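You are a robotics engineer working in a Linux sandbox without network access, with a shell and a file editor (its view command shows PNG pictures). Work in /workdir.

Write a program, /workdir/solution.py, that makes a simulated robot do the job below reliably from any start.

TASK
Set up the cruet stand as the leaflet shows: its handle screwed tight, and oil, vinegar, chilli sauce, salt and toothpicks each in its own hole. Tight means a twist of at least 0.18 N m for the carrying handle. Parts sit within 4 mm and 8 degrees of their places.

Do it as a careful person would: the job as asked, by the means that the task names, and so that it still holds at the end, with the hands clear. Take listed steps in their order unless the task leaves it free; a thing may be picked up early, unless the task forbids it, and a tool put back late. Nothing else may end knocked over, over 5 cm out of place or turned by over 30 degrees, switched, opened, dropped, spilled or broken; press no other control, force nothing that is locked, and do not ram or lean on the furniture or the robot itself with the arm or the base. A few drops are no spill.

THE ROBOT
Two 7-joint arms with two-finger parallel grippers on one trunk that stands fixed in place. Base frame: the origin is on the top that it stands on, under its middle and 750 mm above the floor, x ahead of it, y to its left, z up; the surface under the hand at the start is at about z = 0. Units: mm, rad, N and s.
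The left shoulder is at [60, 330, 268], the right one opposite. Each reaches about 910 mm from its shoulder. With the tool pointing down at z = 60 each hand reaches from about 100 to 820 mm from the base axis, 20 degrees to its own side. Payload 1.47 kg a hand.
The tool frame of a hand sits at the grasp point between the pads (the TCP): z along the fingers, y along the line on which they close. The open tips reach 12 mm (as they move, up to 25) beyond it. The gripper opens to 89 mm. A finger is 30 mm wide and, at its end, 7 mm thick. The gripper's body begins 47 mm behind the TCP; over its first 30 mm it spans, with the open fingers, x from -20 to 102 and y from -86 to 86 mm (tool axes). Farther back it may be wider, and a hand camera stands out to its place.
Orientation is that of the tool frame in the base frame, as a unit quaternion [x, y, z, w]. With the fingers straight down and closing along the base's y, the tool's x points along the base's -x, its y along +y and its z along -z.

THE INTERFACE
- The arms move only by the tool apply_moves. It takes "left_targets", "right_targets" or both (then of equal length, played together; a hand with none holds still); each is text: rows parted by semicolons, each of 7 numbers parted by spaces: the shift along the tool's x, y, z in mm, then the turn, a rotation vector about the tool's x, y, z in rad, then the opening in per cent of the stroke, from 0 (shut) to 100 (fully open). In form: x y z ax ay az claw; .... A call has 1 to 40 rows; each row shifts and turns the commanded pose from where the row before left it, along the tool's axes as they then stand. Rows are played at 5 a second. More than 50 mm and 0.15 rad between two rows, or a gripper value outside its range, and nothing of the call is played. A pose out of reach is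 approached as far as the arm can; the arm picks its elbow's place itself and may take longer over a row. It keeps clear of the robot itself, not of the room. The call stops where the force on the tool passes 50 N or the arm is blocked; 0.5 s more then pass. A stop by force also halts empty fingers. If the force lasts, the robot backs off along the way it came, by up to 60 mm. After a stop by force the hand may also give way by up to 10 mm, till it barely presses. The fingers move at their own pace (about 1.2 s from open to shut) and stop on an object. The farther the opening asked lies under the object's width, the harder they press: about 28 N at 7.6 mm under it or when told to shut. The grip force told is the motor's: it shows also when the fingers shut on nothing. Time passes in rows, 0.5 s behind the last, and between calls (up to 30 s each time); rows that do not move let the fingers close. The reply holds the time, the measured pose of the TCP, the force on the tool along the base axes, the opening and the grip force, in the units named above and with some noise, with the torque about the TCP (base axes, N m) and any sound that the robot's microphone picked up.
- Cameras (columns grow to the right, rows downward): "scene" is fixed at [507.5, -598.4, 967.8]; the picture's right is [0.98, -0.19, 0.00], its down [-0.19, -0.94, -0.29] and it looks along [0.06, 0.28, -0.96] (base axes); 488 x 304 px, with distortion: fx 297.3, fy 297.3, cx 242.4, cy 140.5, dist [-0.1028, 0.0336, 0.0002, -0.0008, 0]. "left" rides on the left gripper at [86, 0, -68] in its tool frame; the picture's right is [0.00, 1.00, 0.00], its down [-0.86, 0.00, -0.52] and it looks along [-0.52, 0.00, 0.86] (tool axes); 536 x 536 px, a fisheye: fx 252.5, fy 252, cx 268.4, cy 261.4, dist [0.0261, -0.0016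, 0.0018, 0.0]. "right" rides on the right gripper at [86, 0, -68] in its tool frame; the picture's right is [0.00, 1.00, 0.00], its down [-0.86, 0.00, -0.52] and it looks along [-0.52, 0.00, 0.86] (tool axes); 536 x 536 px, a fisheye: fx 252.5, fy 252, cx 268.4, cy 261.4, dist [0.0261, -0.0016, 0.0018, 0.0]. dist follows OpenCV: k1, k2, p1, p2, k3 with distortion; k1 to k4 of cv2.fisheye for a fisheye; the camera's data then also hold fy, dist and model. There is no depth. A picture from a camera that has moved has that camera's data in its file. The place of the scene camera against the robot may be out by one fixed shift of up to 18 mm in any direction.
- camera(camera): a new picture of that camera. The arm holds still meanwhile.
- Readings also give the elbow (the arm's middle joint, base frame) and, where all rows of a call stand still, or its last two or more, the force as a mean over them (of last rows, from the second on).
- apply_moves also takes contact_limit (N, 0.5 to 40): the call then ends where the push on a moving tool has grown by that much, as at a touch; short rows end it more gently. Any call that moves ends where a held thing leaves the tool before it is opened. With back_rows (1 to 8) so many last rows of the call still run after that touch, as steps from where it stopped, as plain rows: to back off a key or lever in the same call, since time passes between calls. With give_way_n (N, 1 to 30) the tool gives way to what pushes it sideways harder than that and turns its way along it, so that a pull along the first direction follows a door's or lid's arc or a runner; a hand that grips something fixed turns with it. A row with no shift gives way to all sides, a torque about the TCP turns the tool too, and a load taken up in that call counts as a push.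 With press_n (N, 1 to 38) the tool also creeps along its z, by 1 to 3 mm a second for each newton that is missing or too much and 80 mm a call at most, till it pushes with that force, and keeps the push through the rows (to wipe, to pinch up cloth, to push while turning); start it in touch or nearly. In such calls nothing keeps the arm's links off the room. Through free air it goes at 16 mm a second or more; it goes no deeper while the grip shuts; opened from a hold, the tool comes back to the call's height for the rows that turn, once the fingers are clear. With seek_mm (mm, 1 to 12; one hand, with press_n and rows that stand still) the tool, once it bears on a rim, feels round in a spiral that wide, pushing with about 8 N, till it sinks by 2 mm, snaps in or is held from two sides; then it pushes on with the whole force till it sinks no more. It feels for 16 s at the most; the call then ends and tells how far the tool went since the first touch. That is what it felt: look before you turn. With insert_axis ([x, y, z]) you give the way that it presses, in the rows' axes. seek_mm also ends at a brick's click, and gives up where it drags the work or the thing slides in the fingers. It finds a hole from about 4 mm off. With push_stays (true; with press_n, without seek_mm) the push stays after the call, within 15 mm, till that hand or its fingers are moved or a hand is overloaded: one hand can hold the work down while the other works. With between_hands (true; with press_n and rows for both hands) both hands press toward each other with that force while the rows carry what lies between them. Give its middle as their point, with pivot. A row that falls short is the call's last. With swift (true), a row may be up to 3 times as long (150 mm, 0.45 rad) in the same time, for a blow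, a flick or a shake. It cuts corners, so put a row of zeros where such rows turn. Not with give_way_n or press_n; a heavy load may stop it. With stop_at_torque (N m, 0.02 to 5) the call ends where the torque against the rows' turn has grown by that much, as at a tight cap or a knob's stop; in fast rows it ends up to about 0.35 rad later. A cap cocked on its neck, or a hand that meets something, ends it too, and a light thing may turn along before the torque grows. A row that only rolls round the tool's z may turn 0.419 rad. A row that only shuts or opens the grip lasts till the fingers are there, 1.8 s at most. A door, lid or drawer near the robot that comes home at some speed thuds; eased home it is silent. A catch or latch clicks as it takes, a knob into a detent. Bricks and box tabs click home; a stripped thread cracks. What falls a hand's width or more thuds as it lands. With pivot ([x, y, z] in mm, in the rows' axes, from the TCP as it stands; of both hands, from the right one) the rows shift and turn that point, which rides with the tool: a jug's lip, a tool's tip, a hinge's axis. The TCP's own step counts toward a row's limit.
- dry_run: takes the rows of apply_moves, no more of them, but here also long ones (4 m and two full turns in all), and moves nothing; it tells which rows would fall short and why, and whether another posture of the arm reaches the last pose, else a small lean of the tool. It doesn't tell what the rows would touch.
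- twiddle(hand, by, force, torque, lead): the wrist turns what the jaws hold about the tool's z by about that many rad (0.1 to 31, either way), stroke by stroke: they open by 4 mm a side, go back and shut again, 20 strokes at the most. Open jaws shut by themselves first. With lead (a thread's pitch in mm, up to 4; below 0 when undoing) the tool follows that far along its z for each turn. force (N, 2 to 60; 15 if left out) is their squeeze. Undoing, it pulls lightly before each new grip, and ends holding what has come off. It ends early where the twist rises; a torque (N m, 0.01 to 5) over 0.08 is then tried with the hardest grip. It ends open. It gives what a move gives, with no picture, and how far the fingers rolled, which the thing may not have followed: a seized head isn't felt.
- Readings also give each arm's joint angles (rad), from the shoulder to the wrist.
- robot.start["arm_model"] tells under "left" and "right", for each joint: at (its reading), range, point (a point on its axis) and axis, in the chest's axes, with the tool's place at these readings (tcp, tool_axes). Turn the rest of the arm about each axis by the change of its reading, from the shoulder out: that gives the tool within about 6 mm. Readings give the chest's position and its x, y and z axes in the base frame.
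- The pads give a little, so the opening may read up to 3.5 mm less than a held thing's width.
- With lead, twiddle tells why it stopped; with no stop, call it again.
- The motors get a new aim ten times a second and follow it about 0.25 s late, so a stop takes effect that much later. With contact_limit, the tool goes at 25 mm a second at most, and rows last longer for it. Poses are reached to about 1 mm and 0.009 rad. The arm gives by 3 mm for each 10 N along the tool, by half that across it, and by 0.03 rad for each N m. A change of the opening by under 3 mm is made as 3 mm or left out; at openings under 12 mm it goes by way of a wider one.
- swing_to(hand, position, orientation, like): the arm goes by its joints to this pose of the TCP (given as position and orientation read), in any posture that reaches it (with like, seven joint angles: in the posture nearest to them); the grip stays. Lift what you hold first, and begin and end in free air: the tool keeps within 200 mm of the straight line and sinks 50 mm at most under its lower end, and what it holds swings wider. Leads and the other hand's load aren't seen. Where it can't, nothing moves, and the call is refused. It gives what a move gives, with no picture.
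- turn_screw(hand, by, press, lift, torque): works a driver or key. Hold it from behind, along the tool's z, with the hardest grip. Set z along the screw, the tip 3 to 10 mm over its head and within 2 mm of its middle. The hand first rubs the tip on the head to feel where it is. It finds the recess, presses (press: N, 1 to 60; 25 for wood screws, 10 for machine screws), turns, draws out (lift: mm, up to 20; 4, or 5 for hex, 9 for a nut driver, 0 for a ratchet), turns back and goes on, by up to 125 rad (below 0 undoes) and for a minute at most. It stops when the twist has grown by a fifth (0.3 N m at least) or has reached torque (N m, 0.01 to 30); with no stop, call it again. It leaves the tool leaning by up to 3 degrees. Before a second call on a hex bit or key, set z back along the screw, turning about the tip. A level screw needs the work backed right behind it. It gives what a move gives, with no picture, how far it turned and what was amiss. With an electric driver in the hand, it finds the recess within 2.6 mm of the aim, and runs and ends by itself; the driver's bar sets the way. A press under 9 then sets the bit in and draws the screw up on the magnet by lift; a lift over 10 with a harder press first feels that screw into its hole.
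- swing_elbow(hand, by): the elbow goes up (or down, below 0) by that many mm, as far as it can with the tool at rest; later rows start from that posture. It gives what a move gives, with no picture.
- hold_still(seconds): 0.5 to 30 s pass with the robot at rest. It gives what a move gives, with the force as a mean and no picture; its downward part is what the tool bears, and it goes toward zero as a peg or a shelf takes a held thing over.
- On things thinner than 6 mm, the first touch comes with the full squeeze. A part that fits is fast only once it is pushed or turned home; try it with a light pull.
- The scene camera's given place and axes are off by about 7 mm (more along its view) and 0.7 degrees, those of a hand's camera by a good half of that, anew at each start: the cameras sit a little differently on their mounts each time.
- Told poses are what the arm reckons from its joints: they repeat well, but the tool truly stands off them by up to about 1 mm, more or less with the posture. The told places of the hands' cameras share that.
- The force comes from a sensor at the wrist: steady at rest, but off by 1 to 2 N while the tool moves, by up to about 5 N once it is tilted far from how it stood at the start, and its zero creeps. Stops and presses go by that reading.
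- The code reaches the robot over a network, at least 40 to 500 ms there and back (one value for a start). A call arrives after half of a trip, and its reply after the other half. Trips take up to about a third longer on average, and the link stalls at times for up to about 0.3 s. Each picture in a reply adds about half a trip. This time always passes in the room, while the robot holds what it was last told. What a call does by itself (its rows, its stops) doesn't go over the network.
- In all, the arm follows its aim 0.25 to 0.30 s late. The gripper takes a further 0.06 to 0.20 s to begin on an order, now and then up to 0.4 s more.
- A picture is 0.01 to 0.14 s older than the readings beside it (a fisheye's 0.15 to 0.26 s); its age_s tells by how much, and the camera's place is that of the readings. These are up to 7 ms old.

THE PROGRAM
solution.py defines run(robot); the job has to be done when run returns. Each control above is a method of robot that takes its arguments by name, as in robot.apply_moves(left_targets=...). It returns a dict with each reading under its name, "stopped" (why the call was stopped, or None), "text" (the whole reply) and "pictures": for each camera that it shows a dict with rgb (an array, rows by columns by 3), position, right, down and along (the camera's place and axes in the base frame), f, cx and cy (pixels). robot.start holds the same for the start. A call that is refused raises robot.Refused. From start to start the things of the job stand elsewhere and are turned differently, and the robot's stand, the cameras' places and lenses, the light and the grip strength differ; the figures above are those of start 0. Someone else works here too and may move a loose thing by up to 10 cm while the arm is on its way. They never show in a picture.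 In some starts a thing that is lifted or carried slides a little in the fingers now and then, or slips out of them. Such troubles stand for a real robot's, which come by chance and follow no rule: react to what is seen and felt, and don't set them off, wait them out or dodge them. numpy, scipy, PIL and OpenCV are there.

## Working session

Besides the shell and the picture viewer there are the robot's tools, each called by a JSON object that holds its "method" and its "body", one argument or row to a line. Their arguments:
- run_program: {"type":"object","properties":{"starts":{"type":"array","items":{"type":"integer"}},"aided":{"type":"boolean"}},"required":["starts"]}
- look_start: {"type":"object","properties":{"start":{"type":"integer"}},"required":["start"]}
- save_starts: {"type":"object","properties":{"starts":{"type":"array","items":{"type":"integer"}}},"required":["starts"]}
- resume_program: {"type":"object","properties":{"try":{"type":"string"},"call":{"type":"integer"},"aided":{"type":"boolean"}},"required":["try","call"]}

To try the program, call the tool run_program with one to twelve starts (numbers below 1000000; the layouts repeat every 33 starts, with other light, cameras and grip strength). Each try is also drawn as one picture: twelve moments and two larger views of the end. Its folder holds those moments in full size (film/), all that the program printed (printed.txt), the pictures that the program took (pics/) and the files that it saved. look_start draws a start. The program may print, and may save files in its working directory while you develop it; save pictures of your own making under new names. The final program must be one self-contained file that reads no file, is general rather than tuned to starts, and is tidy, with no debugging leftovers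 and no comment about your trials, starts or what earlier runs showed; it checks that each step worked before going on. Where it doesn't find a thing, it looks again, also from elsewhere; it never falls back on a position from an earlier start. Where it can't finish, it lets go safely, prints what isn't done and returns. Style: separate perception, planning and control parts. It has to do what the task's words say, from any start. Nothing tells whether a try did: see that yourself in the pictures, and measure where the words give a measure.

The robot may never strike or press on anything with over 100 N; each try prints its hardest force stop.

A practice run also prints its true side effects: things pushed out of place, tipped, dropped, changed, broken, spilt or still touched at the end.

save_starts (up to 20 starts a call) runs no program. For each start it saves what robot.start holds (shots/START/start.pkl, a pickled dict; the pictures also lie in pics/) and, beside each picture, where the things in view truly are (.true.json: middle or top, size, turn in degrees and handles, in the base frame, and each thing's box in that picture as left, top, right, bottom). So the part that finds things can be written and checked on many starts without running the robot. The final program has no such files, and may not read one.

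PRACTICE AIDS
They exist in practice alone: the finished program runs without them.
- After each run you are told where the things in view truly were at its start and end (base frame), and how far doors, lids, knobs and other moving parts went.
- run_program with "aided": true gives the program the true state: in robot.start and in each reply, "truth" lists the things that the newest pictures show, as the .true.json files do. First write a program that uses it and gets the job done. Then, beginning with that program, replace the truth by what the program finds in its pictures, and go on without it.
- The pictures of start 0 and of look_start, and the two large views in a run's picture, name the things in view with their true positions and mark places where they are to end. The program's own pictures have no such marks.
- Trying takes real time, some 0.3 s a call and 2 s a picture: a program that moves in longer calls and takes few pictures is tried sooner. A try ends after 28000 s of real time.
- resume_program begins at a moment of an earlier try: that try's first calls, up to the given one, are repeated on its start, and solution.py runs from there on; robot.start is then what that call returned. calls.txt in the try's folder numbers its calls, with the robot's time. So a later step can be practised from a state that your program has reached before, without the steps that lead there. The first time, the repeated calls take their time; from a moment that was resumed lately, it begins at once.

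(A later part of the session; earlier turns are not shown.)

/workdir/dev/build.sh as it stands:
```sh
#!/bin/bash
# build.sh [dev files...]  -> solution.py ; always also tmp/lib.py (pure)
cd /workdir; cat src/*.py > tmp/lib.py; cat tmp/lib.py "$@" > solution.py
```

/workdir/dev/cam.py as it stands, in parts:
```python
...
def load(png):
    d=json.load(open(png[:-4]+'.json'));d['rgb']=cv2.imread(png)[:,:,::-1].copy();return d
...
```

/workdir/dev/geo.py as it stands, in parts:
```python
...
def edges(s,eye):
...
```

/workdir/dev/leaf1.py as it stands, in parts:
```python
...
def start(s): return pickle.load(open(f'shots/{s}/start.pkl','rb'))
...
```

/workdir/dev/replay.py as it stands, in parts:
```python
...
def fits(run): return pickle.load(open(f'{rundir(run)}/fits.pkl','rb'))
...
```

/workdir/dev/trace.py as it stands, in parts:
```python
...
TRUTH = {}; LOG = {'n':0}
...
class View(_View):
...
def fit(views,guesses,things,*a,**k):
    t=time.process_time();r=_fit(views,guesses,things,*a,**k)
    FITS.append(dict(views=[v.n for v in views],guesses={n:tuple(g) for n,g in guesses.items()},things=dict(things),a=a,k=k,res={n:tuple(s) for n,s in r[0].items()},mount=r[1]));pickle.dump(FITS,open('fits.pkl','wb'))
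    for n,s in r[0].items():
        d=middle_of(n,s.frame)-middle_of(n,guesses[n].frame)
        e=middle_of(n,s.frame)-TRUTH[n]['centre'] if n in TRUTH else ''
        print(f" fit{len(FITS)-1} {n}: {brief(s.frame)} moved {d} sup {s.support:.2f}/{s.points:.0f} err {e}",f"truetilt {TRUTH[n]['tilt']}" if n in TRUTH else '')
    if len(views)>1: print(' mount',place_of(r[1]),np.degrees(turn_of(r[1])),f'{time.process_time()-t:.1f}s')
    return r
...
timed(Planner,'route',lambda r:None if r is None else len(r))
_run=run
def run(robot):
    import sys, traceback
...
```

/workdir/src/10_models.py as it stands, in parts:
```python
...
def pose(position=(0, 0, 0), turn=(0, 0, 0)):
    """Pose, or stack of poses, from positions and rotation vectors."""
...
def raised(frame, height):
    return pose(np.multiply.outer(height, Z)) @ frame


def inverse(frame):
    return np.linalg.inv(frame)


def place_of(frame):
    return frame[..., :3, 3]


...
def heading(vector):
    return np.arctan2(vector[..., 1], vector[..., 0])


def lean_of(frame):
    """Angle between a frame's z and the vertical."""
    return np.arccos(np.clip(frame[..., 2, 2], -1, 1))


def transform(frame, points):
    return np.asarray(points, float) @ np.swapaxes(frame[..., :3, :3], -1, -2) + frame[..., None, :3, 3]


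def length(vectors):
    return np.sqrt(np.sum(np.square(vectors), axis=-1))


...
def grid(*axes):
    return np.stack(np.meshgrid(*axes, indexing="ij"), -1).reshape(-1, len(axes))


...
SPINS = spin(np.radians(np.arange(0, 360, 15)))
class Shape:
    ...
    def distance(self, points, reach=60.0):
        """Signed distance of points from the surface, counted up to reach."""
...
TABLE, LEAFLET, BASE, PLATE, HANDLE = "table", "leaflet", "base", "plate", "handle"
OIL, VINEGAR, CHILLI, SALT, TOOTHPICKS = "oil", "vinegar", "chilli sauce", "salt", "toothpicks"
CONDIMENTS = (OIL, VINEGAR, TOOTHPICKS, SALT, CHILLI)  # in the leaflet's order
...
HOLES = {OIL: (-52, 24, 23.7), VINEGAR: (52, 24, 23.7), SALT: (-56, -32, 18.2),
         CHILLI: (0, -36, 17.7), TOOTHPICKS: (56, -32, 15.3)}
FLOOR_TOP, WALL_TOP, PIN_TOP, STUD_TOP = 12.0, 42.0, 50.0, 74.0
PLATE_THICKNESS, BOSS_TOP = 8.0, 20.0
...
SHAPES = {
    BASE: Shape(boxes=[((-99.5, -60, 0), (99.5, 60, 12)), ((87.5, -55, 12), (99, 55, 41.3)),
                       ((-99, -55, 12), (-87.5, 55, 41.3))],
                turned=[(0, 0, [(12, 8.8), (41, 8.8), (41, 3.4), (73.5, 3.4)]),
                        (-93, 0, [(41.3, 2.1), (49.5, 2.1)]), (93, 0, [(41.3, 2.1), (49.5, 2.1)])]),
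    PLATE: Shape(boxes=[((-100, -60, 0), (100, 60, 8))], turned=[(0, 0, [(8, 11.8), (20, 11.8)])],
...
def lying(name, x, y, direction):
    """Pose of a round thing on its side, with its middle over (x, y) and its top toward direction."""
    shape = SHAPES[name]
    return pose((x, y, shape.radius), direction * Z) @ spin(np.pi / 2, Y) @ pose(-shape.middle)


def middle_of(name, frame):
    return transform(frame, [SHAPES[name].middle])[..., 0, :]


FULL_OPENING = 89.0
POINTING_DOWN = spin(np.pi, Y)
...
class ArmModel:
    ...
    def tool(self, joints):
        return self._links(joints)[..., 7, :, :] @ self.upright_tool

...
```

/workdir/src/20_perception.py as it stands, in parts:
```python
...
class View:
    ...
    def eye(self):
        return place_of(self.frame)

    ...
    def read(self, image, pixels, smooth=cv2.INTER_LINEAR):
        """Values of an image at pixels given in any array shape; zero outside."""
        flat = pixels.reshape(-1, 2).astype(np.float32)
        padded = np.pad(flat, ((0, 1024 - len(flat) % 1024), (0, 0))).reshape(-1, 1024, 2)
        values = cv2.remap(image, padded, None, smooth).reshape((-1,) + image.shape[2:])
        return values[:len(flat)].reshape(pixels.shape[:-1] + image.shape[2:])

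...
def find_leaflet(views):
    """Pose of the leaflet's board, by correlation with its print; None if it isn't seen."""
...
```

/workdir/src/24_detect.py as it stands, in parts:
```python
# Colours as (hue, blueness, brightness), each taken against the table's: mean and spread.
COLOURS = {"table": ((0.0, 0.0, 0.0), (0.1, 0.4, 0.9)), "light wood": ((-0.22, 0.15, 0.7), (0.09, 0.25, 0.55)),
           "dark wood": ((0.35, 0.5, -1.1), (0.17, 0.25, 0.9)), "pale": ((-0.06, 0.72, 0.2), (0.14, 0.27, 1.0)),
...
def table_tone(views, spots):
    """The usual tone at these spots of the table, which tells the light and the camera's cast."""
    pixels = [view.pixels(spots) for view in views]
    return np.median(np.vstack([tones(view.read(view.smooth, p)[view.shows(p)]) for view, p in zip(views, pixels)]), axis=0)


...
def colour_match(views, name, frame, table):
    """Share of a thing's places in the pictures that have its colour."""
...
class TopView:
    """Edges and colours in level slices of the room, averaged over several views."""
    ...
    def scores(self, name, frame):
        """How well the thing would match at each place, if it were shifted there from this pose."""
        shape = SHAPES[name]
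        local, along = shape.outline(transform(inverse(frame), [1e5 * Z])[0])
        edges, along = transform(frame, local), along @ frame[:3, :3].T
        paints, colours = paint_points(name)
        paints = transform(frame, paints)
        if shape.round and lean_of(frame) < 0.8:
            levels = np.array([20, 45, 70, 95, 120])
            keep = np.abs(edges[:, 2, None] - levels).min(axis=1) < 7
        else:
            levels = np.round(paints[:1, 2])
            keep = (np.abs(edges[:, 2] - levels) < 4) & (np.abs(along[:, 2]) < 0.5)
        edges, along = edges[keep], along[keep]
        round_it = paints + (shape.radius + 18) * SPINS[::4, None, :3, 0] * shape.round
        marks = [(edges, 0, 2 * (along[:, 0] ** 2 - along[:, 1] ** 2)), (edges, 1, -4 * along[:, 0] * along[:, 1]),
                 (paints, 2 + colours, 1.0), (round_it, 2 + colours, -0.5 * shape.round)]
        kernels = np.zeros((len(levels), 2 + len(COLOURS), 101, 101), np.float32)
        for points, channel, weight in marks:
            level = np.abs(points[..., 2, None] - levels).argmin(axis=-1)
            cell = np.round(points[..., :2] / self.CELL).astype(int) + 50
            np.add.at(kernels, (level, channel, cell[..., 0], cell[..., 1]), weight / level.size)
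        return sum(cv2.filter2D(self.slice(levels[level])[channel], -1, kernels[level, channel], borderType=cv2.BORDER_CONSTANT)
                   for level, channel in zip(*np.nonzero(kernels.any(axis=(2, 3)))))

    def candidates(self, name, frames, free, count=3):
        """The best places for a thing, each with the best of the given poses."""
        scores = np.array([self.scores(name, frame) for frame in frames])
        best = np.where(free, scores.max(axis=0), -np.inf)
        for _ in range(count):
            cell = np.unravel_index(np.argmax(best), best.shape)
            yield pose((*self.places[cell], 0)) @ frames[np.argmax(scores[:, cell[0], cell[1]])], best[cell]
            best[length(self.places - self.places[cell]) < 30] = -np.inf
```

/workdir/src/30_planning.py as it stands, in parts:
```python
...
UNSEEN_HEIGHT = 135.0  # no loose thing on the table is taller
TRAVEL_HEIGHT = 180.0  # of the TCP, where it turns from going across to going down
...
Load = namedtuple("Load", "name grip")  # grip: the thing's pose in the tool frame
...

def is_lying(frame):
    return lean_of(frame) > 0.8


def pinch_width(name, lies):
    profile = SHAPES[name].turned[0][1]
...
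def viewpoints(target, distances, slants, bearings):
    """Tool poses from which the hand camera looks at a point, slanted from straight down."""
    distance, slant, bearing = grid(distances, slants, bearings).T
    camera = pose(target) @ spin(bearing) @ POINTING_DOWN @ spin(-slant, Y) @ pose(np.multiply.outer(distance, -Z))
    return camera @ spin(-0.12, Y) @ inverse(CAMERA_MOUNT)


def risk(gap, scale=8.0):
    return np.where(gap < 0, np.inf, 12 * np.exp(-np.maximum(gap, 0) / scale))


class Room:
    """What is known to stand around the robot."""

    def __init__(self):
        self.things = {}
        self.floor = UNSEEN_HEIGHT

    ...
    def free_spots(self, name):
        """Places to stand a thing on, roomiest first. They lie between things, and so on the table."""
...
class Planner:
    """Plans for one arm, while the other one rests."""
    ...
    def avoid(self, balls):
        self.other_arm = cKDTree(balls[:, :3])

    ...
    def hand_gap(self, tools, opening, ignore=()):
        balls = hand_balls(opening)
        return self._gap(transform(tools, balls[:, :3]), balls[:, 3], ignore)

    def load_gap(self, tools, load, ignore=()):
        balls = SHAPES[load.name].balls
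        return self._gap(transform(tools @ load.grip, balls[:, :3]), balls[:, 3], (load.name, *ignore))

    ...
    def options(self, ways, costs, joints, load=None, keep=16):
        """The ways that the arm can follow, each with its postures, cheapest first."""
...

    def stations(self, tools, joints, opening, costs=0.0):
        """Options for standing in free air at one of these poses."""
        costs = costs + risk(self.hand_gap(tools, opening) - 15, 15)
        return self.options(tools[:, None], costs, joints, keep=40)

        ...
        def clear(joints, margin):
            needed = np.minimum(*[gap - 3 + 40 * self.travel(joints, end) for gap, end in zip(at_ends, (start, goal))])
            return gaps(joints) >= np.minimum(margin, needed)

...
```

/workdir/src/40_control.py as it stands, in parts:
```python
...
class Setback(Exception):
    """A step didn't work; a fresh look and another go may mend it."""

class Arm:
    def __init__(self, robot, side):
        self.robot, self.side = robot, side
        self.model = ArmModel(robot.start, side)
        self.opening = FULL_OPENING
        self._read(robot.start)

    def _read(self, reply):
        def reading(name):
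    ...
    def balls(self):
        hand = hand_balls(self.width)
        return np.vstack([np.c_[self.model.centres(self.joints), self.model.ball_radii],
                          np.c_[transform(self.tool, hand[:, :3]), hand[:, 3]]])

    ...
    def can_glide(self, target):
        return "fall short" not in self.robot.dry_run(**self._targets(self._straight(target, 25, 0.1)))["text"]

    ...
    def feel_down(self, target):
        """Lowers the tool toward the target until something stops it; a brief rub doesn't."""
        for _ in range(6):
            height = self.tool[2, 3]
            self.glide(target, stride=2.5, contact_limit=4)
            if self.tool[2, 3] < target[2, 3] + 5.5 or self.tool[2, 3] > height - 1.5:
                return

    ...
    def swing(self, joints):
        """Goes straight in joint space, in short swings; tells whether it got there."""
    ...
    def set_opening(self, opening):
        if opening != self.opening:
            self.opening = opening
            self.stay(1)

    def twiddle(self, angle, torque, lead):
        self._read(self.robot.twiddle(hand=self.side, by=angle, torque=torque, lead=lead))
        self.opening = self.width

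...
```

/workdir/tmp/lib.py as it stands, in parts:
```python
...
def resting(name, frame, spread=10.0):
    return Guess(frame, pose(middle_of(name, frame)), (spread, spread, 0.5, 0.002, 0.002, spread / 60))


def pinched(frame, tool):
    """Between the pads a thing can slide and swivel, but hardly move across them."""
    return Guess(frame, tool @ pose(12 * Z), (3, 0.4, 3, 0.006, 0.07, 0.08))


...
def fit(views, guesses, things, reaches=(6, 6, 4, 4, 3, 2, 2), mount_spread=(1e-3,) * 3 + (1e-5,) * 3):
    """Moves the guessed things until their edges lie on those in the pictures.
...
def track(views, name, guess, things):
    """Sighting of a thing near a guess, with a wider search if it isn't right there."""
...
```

```bash
cd /workdir; python3 - <<'E'
s=open('src/24_detect.py').read()
s=s.replace('''        if shape.round and lean_of(frame) < 0.8:
            levels = np.array([20, 45, 70, 95, 120])
            keep = np.abs(edges[:, 2, None] - levels).min(axis=1) < 7
        else:
            levels = np.round(paints[:1, 2])
            keep = (np.abs(edges[:, 2] - levels) < 4) & (np.abs(along[:, 2]) < 0.5)
        edges, along''','''        if not shape.round:
            levels, band = np.unique([round(frame[2, 3] + high[2]) for _, high in shape.boxes]), 2
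        elif is_lying(frame):
            levels, band = np.round(paints[:1, 2]), 4
        else:
            levels, band = np.arange(20, 190, 25), 7
        keep = (np.abs(edges[:, 2, None] - levels).min(axis=1) < band) & (np.abs(along[:, 2]) < 0.5)
        edges, along''')
s=s.replace('''            yield pose((*self.places[cell], 0)) @ frames[np.argmax(scores[:, cell[0], cell[1]])], best[cell]
''','''            yield pose((*self.places[cell], 0)) @ frames[np.argmax(scores[:, cell[0], cell[1]])]
''').replace('((0.0, 0.0, 0.0), (0.1, 0.4, 0.9))','((-0.02, 0.0, 0.0), (0.14, 0.4, 0.9))')
s+='''

class Tracker:
    """Keeps the poses of the things up to date from the pictures of the working hand."""

    def __init__(self):
        self.things = {}
        self.assembled = [BASE]
        self.table = None
        self.mount_error = np.eye(4)

    @property
    def stand(self):
        """The part by which the stand is seen best."""
        return PLATE if PLATE in self.assembled else BASE

    def loose(self):
        return [name for name in (PLATE, OIL, VINEGAR, CHILLI, TOOTHPICKS, HANDLE, SALT) if name not in self.assembled]

    def before_leaflet(self, along, ahead):
        """Places on the table, measured from the middle of the leaflet's lower edge."""
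        leaflet = self.things[LEAFLET]
        foot = pose(place_of(leaflet) * (1, 1, 0), heading(leaflet[:3, 0]) * Z)
        return transform(foot, grid(along, np.negative(ahead), [0]))

    def update(self, name, frame):
        if name == self.stand and name in self.things:
            change = frame @ inverse(self.things[name])
            self.things.update({part: change @ self.things[part] for part in self.assembled})
        self.things[name] = frame

    def confirm(self, views, name, guess):
        """Updates a thing's pose if the pictures show it near the guess, and tells whether they do."""
        sighting = track(views, name, guess, self.things)
        seen = sighting.points >= 25 and sighting.support > 0.45 and \\
            colour_match(views, name, sighting.frame, self.table) > 0.2
        if seen:
            self.update(name, sighting.frame)
        return seen

    def is_gone(self, view, name):
        """Whether a thing should be in plain view but isn't there."""
        if length(middle_of(name, self.things[name]) - view.eye) > 400:
            return False
        sighting = fit([view], {name: resting(name, self.things[name], 3)}, self.things, (3, 2, 2))[0][name]
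        return sighting.points >= 70 and sighting.support < 0.3

    def calibrate(self, views, frames):
        """Finds how the camera really sits on the hand, from things seen from several sides."""
        guesses = {name: resting(name, frame) for name, frame in frames.items()}
        sightings, correction = fit(views, guesses, self.things, (8, 8, 8, 6, 6, 4, 4, 3, 2, 2), (4, 4, 7) + (0.01,) * 3)
        self.mount_error = self.mount_error @ correction
        for view in views:
            view.frame = view.told @ self.mount_error
        return sightings

    def find_all(self, views, held=None):
        """Looks for the stand and every loose thing; returns the names of those not found."""
        first = self.table is None
        if first:
            self.table = table_tone(views, self.before_leaflet(range(-250, 251, 10), range(30, 380, 10)))
        top = TopView(views, self.before_leaflet([0], [230])[0], self.table)
        if first:
            self.calibrate(views, {name: next(top.candidates(name, [np.eye(4)], self._free(top))) for name in CONDIMENTS})
        wanted = [name for name in [self.stand] + self.loose() if name != held]
        astray = [name for name in wanted
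                  if name not in self.things or not self.confirm(views, name, resting(name, self.things[name], 3))]
        for name in astray:
            if name != self.stand:
                self.things.pop(name, None)
        return [name for name in astray if not self._find(top, name)]

    def _free(self, top, ignore=()):
        """Where on the table there is room for the middle of another thing."""
        points = np.dstack([top.places, np.full(top.places.shape[:2], 6.0)])
        free = np.ones(points.shape[:2], bool)
        for name, frame in self.things.items():
            local = transform(inverse(frame), points)
            if name == LEAFLET:
                free &= (np.abs(local[..., 0]) > 215) | (local[..., 2] > 0)
            elif name not in ignore:
                free &= SHAPES[name].distance(local, 10.0) > 5
        return free

    def _find(self, top, name):
        if SHAPES[name].round:
            attitudes = [[np.eye(4)], [lying(name, 0, 0, direction) for direction in np.radians(range(0, 360, 10))]]
        else:
            height = WALL_TOP if name == self.stand == PLATE else 0
            attitudes = [pose(height * Z, np.outer(np.radians(range(0, 360 if name == PLATE else 180, 5)), Z))]
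        free = self._free(top, self.assembled if name == self.stand else ())
        return any(self.confirm(top.views, name, resting(name, frame, 6))
                   for frames in attitudes[::-1 if name == HANDLE else 1] for frame in top.candidates(name, frames, free))
'''
open('src/24_detect.py','w').write(s)
s=open('src/30_planning.py').read()
s=s.replace('''def is_lying(frame):
    return lean_of(frame) > 0.8


''','').replace('''    def __init__(self):
        self.things = {}
        self.floor''','''    def __init__(self, things):
        self.things = things
        self.floor''')
open('src/30_planning.py','w').write(s)
s=open('src/10_models.py').read()
s=s.replace("def transform(",'''def is_lying(frame):
    return lean_of(frame) > 0.8


def transform(''')
open('src/10_models.py','w').write(s)
E
dev/build.sh; cat > dev/det2.py <<'E'
from replay import *
import time
_t=lib.track;L=[]
def tr(views,name,guess,things):
    s=_t(views,name,guess,things);L.append(f"{name[:4]} {s.support:.2f} c{colour_match(views,name,s.frame,K.table):.2f}");return s
lib.track=tr
for r in sorted(glob.glob(sys.argv[2]))[int(sys.argv[1])::2]:
    f=fits(r)[0];T={n:s[0] for n,s in f['res'].items()};V=[view(r,n) for n in f['views'][:5]];t=time.time();L.clear()
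    K=Tracker();K.things[LEAFLET]=f['things'][LEAFLET];miss=K.find_all(V)
    print(r[-2:],miss,'maxerr',max(length(middle_of(n,K.things[n])-middle_of(n,T[n])) for n in T if n in K.things).round(1),'|'.join(L),round(time.time()-t))
E
export OMP_NUM_THREADS=1 OPENBLAS_NUM_THREADS=1; python3 dev/det2.py 0 'runs/014*' > tmp/o0 & python3 dev/det2.py 1 'runs/014*' > tmp/o1; wait; cat tmp/o0 tmp/o1
```

```text
40 [] maxerr 1.7 base 0.78 c0.77|plat 0.88 c0.78|oil 0.79 c0.84|vine 0.78 c0.87|chil 0.80 c0.84|toot 0.87 c0.47|hand 0.72 c0.88|salt 0.82 c0.63 9
42 [] maxerr 0.8 base 0.75 c0.83|plat 0.92 c0.60|oil 0.73 c0.87|vine 0.74 c0.88|chil 0.76 c0.93|toot 0.76 c0.43|hand 0.72 c0.87|salt 0.83 c0.72 9
44 [] maxerr 0.6 base 0.78 c0.71|plat 0.92 c0.84|oil 0.77 c0.79|vine 0.80 c0.91|chil 0.84 c0.86|toot 0.81 c0.58|hand 0.74 c0.88|salt 0.83 c0.72 12
46 [] maxerr 0.7 base 0.80 c0.60|plat 0.94 c0.85|oil 0.78 c0.83|vine 0.79 c0.85|chil 0.79 c0.78|toot 0.89 c0.52|hand 0.77 c0.83|salt 0.86 c0.77 10
48 [] maxerr 0.7 base 0.75 c0.77|plat 0.91 c0.78|oil 0.75 c0.70|vine 0.74 c0.88|chil 0.73 c0.87|toot 0.77 c0.47|hand 0.73 c0.77|salt 0.79 c0.86 10
50 [] maxerr 0.8 base 0.71 c0.67|plat 0.89 c0.76|oil 0.74 c0.78|vine 0.76 c0.81|chil 0.74 c0.84|toot 0.76 c0.48|hand 0.71 c0.87|salt 0.83 c0.61 12
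41 [] maxerr 0.6 base 0.83 c0.56|plat 0.92 c0.86|oil 0.76 c0.86|vine 0.80 c0.76|chil 0.78 c0.86|toot 0.86 c0.38|hand 0.77 c0.81|salt 0.86 c0.80 9
43 [] maxerr 0.5 base 0.83 c0.80|plat 0.90 c0.73|oil 0.80 c0.86|vine 0.78 c0.83|chil 0.81 c0.91|toot 0.87 c0.39|hand 0.75 c0.87|salt 0.84 c0.83 9
45 [] maxerr 0.5 base 0.78 c0.75|plat 0.94 c0.74|oil 0.73 c0.80|vine 0.77 c0.87|chil 0.74 c0.92|toot 0.71 c0.54|hand 0.71 c0.91|salt 0.82 c0.82 10
47 [] maxerr 0.7 base 0.74 c0.72|plat 0.89 c0.86|oil 0.72 c0.61|vine 0.72 c0.73|chil 0.81 c0.64|toot 0.85 c0.54|hand 0.79 c0.75|salt 0.81 c0.54 11
49 [] maxerr 0.3 base 0.72 c0.82|plat 0.92 c0.83|oil 0.68 c0.69|vine 0.75 c0.87|chil 0.78 c0.83|toot 0.73 c0.46|hand 0.77 c0.89|salt 0.82 c0.85 11
```

```bash
cd /workdir; cat > src/45_worker.py <<'E'


UPRIGHT_PITCHES = np.radians([0, -12, 12, -24, 24, -36, 36, -48, 48])
LYING_PITCHES = np.radians([45, -45, 32, -32, 58, -58, 70, -70, 20, -20, 82, -82])
# Viewpoints as (along the leaflet, ahead of it, turn of the hand): the usual round, and a wider one.
SURVEYS = ([(260, 230, 0.3), (0, 300, 1.2), (-240, 220, 2.0), (-150, 280, 3.6), (220, 280, 3.0)],
           [(380, 120, 1.5), (300, 400, 0.5), (0, 420, 0.0), (-320, 340, 0.6), (-340, 60, 1.3), (0, 120, 2.5)])


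class Worker:
    """Looks, picks and places with the arm on whose side the things are."""

    def __init__(self, robot):
        self.robot = robot
        self.arms = {side: Arm(robot, side) for side in ("left", "right")}
        self.tracker = Tracker()
        self.things = self.tracker.things
        self.room = Room(self.things)
        self.arm = self.planner = self.load = self.origin = None

    # ---- getting about

    def use(self, side):
        self.arm = self.arms[side]
        self.planner = Planner(self.arm.model, self.room)
        self.planner.avoid(next(arm for arm in self.arms.values() if arm is not self.arm).balls())

    def travel(self, options):
        """Goes to the head of the first way that can be reached and followed; returns its option."""
        failed = []
        for option in options:
            if len(failed) < 8 and all(length((option.joints - other)[:3]) > 0.5 for other in failed):
                route = self.planner.route(self.arm.joints, option.joints, self.arm.width, self.load)
                arrived = route is not None and all(self.arm.swing(posture) for posture in route)
                self.check_load()
                if arrived and (len(option.way) == 1 or self.arm.can_glide(option.way[-1])):
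                    return option
                failed.append(option.joints)
        raise Setback("no clear way was found")

    def glide(self, target, **options):
        arrived = self.arm.glide(target, **options)
        self.check_load()
        if not arrived or length(place_of(self.arm.tool) - place_of(target)) > 4:
            self.room.floor = UNSEEN_HEIGHT
            raise Setback("the hand was stopped on its way")

    def rise(self):
        height = max(TRAVEL_HEIGHT - self.arm.tool[2, 3], 0)
        if self.load:
            height = max(height, UNSEEN_HEIGHT + 20 - (self.arm.tool @ self.load.grip)[2, 3])
        if height > 5:
            self.arm.glide(raised(self.arm.tool, height), contact_limit=10)

    # ---- looking

    def view_of(self, picture, mount_error=np.eye(4)):
        return View(picture, np.vstack([arm.balls() for arm in self.arms.values()]), mount_error)

    def view(self):
        picture = self.arm.picture()
        self.check_load()
        return self.view_of(picture, self.tracker.mount_error)

    def view_from(self, target, distance, slant, turn):
        """A picture of a point, from as near the wanted viewpoint as the arm can get."""
        bearing = heading(target - self.arm.model.shoulder) + self.arm.model.outward * turn
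        offsets = ([0, 60, 130], [0, -0.25, 0.25], np.radians([0, -30, 30, -60, 60, -100, 100, -140, 140, 180]))
        tools = viewpoints(target, *[wanted + np.array(offset) for wanted, offset in zip((distance, slant, bearing), offsets)])
        costs = np.abs(grid(*offsets)) @ (0.04, 5, 4)
        self.travel(self.planner.stations(tools, self.arm.joints, self.arm.width, self.load, costs))
        return self.view()

    def prepare(self):
        """Finds the leaflet, which faces the work, and moves the other arm out of the way."""
        views = [self.view_of(picture) for picture in self.robot.start["pictures"].values()]
        self.things[LEAFLET] = leaflet = find_leaflet(views)
        side, idle = ("left", "right") if leaflet[1, 2] > 0 else ("right", "left")
        self.use(idle)
        self.planner.outer_limit = 600
        spots = pose(grid([330, 400], self.arm.model.outward * np.array([260, 330]), [430]))
        parks = (spots[:, None] @ SPINS[::3] @ POINTING_DOWN).reshape(-1, 4, 4)
        self.travel(self.planner.stations(parks, self.arm.joints, self.arm.width))
        self.use(side)

    def survey(self):
        """Finds all things anew; returns the names of those that aren't seen anywhere."""
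        self.room.floor = UNSEEN_HEIGHT
        views, missing = [], None
        for viewpoints_of_round in SURVEYS:
            for along, ahead, turn in viewpoints_of_round:
                target = self.tracker.before_leaflet([self.arm.model.outward * along], [ahead])[0]
                views.append(self.view_from(target, 430, 0.3, turn))
            missing = self.tracker.find_all(views, self.load and self.load.name)
            if not missing:
                break
        self.room.floor = 0.0
        if self.tracker.stand == BASE and BASE not in missing and not self.load:
            views += [self.view_from(place_of(self.things[BASE]) + 20 * Z, 230, 0.45, turn) for turn in (3.6, 1.8, 0)]
            self.expect(views[-1:], BASE)
            frames = {name: frame for name, frame in self.things.items() if name != LEAFLET}
            self.things.update({name: seen.frame for name, seen in self.tracker.calibrate(views, frames).items()})
        return missing

    def expect(self, views, name):
        """Measures a thing where it was seen last."""
        before = self.things[name]
        seen = self.tracker.confirm(views, name, resting(name, before, 4))
        corners = SHAPES[name].balls[:, :3]
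        if not seen or length(transform(self.things[name], corners) - transform(before, corners)).max() > 10:
            self.room.floor = UNSEEN_HEIGHT
            raise Setback(f"the {name} is no longer where it was")

    def look(self, name=None):
        """Measures the load in the fingers and the named thing, and sees that the others are still there."""
        view = self.view()
        if self.load:
            held = self.load.name
            if not self.tracker.confirm([view], held, pinched(self.arm.tool @ self.load.grip, self.arm.tool)):
                raise BadGrip(f"the {held} has shifted too far in the fingers")
            self.load = Load(held, inverse(self.arm.tool) @ self.things[held])
        if name:
            self.expect([view], name)
        for other in self.tracker.loose():
            if other in self.things and other not in (name, self.load and self.load.name) \
                    and self.tracker.is_gone(view, other):
                self.room.floor = UNSEEN_HEIGHT
                raise Setback(f"the {other} is no longer where it was")

    # ---- handling

    def check_load(self):
        if self.load:
            name = self.load.name
            self.things[name] = self.arm.tool @ self.load.grip
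            if self.arm.width < 6:
                self.load, self.room.floor = None, UNSEEN_HEIGHT
                del self.things[name]
                raise Setback(f"the {name} is not in the fingers")

    def grasp(self, option, opening, name):
        """From the head of a way, goes down on a thing by sight and shuts the fingers on it."""
        self.arm.set_opening(opening)
        grip = inverse(option.way[-1]) @ self.things[name]
        self.look(name)
        self.glide(raised(self.things[name] @ inverse(grip), 45), contact_limit=8)
        self.look(name)
        self.glide(self.things[name] @ inverse(grip), contact_limit=6)
        self.origin = self.things[name]
        self.arm.set_opening(0)
        self.load = Load(name, inverse(self.arm.tool) @ self.things[name])
        self.check_load()

    def pick_up(self, name, seats, pitches):
        transfers = self.planner.transfers(name, seats, self.arm.joints, pitches)
        option = self.travel([transfer.pick for transfer in transfers])
        self.grasp(option, next(transfer.opening for transfer in transfers if transfer.pick is option), name)
        self.glide(raised(self.arm.tool, option.way[0, 2, 3] - option.way[-1, 2, 3]), stride=12)
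        self.look()

    def carry(self, seats):
        """Takes the load to above one of the seats; returns that seat."""
        placings = self.planner.placings(self.load, seats, self.arm.width + 12, self.arm.joints)
        if not placings:
            raise BadGrip(f"the {self.load.name} can't be put down as it is held")
        return seats[self.travel(placings).index]

    def lower(self, seat):
        """Lowers the load until it is borne; returns how far above the seat it then is."""
        self.arm.feel_down(raised(seat, -4) @ inverse(self.load.grip))
        self.check_load()
        return self.height_over(seat)

    def height_over(self, seat):
        return (self.arm.tool @ self.load.grip)[2, 3] - seat[2, 3]

    def let_go(self):
        self.load = None
        self.arm.set_opening(min(self.arm.width + 12, FULL_OPENING))
        self.arm.glide(raised(self.arm.tool, max(70, TRAVEL_HEIGHT - self.arm.tool[2, 3])), contact_limit=8)

    def set_down(self, seats):
        """Puts the load on the table."""
        name, seat = self.load.name, self.carry(seats)
        for _ in range(2):
            self.look()
            self.glide(raised(seat, 15) @ inverse(self.load.grip), contact_limit=6)
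        self.lower(seat)
        self.let_go()
        self.things[name] = seat

    def stand_up(self, name):
        """Takes a lying thing with the hand aslant and stands it on a free spot."""
        if not self.load:
            self.spots = (self.room.free_spots(name)[:, None] @ SPINS).reshape(-1, 4, 4)
            self.pick_up(name, self.spots, LYING_PITCHES)
        self.set_down(self.spots)

    def insert(self, seats, rim):
        """Lowers the load into the stand. Seats are in the stand's frame; rim is the height of the way in."""
        stand = self.tracker.stand
        seat = inverse(self.things[stand]) @ self.carry(self.things[stand] @ seats)
        for _ in range(2):
            self.look(stand if stand == PLATE else None)
            self.glide(raised(self.things[stand] @ seat, rim + 8) @ inverse(self.load.grip), contact_limit=6)
        seat = self.things[stand] @ seat
        return seat, self.lower(seat)
E
cat > src/50_job.py <<'E'


# ======================================================================================
# THE JOB
# ======================================================================================

def fit_plate(worker):
    seats = pose(WALL_TOP * Z) @ SPINS[::12]
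    if not worker.load:
        worker.pick_up(PLATE, worker.things[BASE] @ seats, [0.0])
    seat, height = worker.insert(seats, STUD_TOP - WALL_TOP)
    print("plate", height)
    if abs(height) > 3:
        raise Setback("the plate didn't go down on the base")
    worker.let_go()
    worker.things[PLATE] = seat


def screw_handle(worker):
    seats = pose(BOSS_TOP * Z) @ SPINS
    if not worker.load:
        worker.pick_up(HANDLE, worker.things[PLATE] @ seats, [0.0])
    seat, height = worker.insert(seats, STUD_TOP - WALL_TOP - BOSS_TOP)
    print("handle", height)
    arm = worker.arm
    for i in range(6):
        arm.twiddle(6.28, 0.06, 1.5)
        print(arm.text)
        worker.load = None
        worker.view()
        print({n: (TRUTH[n]['centre'], TRUTH[n]['yaw']) for n in (BASE, PLATE, HANDLE)})
    raise KeyError


def place_condiment(worker, name):
    seats = pose((*HOLES[name][:2], FLOOR_TOP - WALL_TOP)) @ SPINS
    if not worker.load:
        worker.pick_up(name, worker.things[PLATE] @ seats, UPRIGHT_PITCHES)
    seat, height = worker.insert(seats, WALL_TOP + PLATE_THICKNESS - FLOOR_TOP)
    print(name, height)
    if abs(height) > 3:
        raise Setback(f"the {name} didn't go down into its hole")
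    worker.let_go()
    worker.things[name] = seat


def install(worker, name):
    if name != PLATE and is_lying(worker.origin if worker.load else worker.things[name]):
        worker.stand_up(name)
    if name == PLATE:
        fit_plate(worker)
    elif name == HANDLE:
        screw_handle(worker)
    else:
        place_condiment(worker, name)
    worker.tracker.assembled.append(name)


def run(robot):
    worker = Worker(robot)
    worker.prepare()
    for attempt in range(8):
        try:
            worker.rise()
            if worker.room.floor > 0:
                print("missing", worker.survey())
            for name in (PLATE, HANDLE) + CONDIMENTS:
                if name not in worker.tracker.assembled:
                    install(worker, name)
            return
        except Setback as setback:
            print("Setback:", setback)
E
python3 - <<'E'
s=open('src/40_control.py').read()
s=s.replace('''class Arm:''','''class BadGrip(Setback):
    """The load has to be put down and taken anew."""


class Arm:''')
open('src/40_control.py','w').write(s)
s=open('src/30_planning.py').read()
s=s.replace('''    def stations(self, tools, joints, opening, costs=0.0):
        """Options for standing in free air at one of these poses."""
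        costs = costs + risk(self.hand_gap(tools, opening) - 15, 15)
        return self.options(tools[:, None], costs, joints, keep=40)''','''    def stations(self, tools, joints, opening, load=None, costs=0.0):
        """Options for standing in free air at one of these poses."""
        gap = self.hand_gap(tools, opening, (load.name,) if load else ())
        if load:
            gap = np.minimum(gap, self.load_gap(tools, load))
            costs = costs + 20 * np.maximum(lean_of(tools @ load.grip) - 0.4, 0)
        return self.options(tools[:, None], costs + risk(gap - 15, 15), joints, load, keep=40)''')
open('src/30_planning.py','w').write(s)
s=open('dev/trace.py').read()
s=s.replace("""    for n,s in r[0].items():
        d=""","""    for n,s in r[0].items():
        if a and a[0]==(3,2,2) and s.support>.5 or s.points<1: continue
        d=""").replace("if len(views)>1: print(' mount'","if len(a)>1: print(' mount'").replace("_run=run\n","""_cm=colour_match
def colour_match(*a):
    r=_cm(*a);print(f"     colour {r:.2f}") if r<.35 else 0;return r
_run=run
""")
open('dev/trace.py','w').write(s)
E
dev/build.sh dev/trace.py; python3 -c "import solution"
```

```text
(no output)
```

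{"method": "run_program", "body": {
  "starts": [38],
  "aided": true
}}

```text
start 38: the program ran to its end; ended at 322 s after 120 calls; force stops 0; side effects: none; picture: runs/015_start38/film.png
truly, at the start (base frame, mm): cruet base middle [484.0, -249.0, 37.0], turned -61.0 degrees; cruet plate middle [267.0, -414.0, 10.0], turned -129.0 degrees; olive oil cruet middle [755.0, -282.0, 63.0], turned -174.0 degrees; vinegar cruet middle [672.0, -232.0, 63.0], turned 174.0 degrees; chilli sauce cruet middle [633.0, -356.0, 48.0], turned 122.0 degrees; salt shaker middle [436.0, -429.0, 35.0], turned -118.0 degrees; toothpick holder middle [637.0, -153.0, 38.0], turned 157.0 degrees; carrying handle middle [586.0, -421.0, 14.0], turned -31.0 degrees; leaflet middle [256.0, -76.0, 133.0], turned 61.0 degrees
truly, at the end (base frame, mm): cruet base middle [483.0, -251.0, 37.0], turned -62.0 degrees; cruet plate middle [483.0, -252.0, 52.0], turned -62.0 degrees; olive oil cruet middle [755.0, -282.0, 63.0], turned -174.0 degrees; vinegar cruet middle [672.0, -232.0, 63.0], turned 174.0 degrees; chilli sauce cruet middle [633.0, -356.0, 48.0], turned 122.0 degrees; salt shaker middle [436.0, -429.0, 35.0], turned -118.0 degrees; toothpick holder middle [637.0, -153.0, 38.0], turned 157.0 degrees; carrying handle middle [483.0, -251.0, 117.0], turned -75.0 degrees; leaflet middle [256.0, -76.0, 133.0], turned 61.0 degrees
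py(robot))
         ~~~~^^^^^^^^^^^^
  File "solution.py", line 1436, in run
    install(worker, name)
    ~~~~~~~^^^^^^^^^^^^^^
  File "solution.py", line 1420, in install
    screw_handle(worker)
    ~~~~~~~~~~~~^^^^^^^^
  File "solution.py", line 1399, in screw_handle
    raise KeyError
KeyError

th: 41.5
right_grip_force: 0.0
right_joint angles: [0.216, -0.054, -0.017, 2.276, -0.04, 0.925, -0.003]
right_elbow: [96.1, -322.8, 563.1]
chest position: [-0.1, -0.0, 267.9]
chest axes: [[1.0, 0.0, 0.0], [0.0, 1.0, 0.0], [0.0, 0.0, 1.0]]
fingers rolled: 0.0
strokes: 2
stopped: the twist at the wrist rose to the torque asked for
{'base': ([483.0, -251.0, 37.0], -62.0), 'plate': ([483.0, -252.0, 52.0], -62.0), 'handle': ([483.0, -251.0, 117.0], -75.0)}
Traceback (most recent call last):
KeyError
```

```bash
cd /workdir; f=runs/015_start38/log.txt; grep -n '^[a-zA-Z]' $f | grep -v ':left\|:right\|:chest\|:clock' | cut -c1-330 | head -40;  grep -B4 -A100 '^handle' $f | grep '^  #' | cut -c1-200
```

```text
44:missing []
68:plate 0.12942431162564105
119:handle 5.4621529862087215
142:fingers rolled: 6.283
143:strokes: 3
167:fingers rolled: 6.283
168:strokes: 4
192:fingers rolled: 6.283
193:strokes: 4
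217:fingers rolled: 5.76
218:strokes: 5
219:stopped: the twist at the wrist rose to the torque asked for
243:fingers rolled: 0.0
244:strokes: 2
245:stopped: the twist at the wrist rose to the torque asked for
269:fingers rolled: 0.0
270:strokes: 2
271:stopped: the twist at the wrist rose to the torque asked for
273:Traceback (most recent call last):
285:KeyError
  #100 164s apply {'contact_limit': 6} p [482.9, -249.7, 188.2] w 27.5 F [-0.1, 0.4, -0.5] Tz 0.0  
  #101 167s apply {'contact_limit': 4} p [483.4, -248.8, 174.0] w 27.5 F [-0.5, -0.1, 0.4] Tz 0.0 STOP stopped in row 8 (right hand): touch; the commanded pose now lies on t 
  #102 168s apply {'contact_limit': 4} p [483.5, -248.8, 174.0] w 27.5 F [-0.6, -0.1, 0.4] Tz -0.01 STOP stopped in row 3 (right hand): touch; the commanded pose now lies on t 
  #103 189s twidd {'by': 6.28, 'torque': 0.06, 'lead': 1.5} p [483.2, -248.8, 173.2] w 41.5 F [-0.3, 0.1, -0.1] Tz -0.01  
  #106 221s twidd {'by': 6.28, 'torque': 0.06, 'lead': 1.5} p [483.1, -249.4, 171.7] w 41.5 F [-0.3, 0.0, -0.3] Tz -0.02  
  #109 253s twidd {'by': 6.28, 'torque': 0.06, 'lead': 1.5} p [483.3, -249.7, 170.7] w 41.5 F [-0.2, 0.1, -0.5] Tz -0.01  
  #112 294s twidd {'by': 6.28, 'torque': 0.06, 'lead': 1.5} p [483.3, -250.2, 170.3] w 41.5 F [-0.1, 0.1, -0.4] Tz -0.01 STOP the twist at the wrist rose to the torque asked for 
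```

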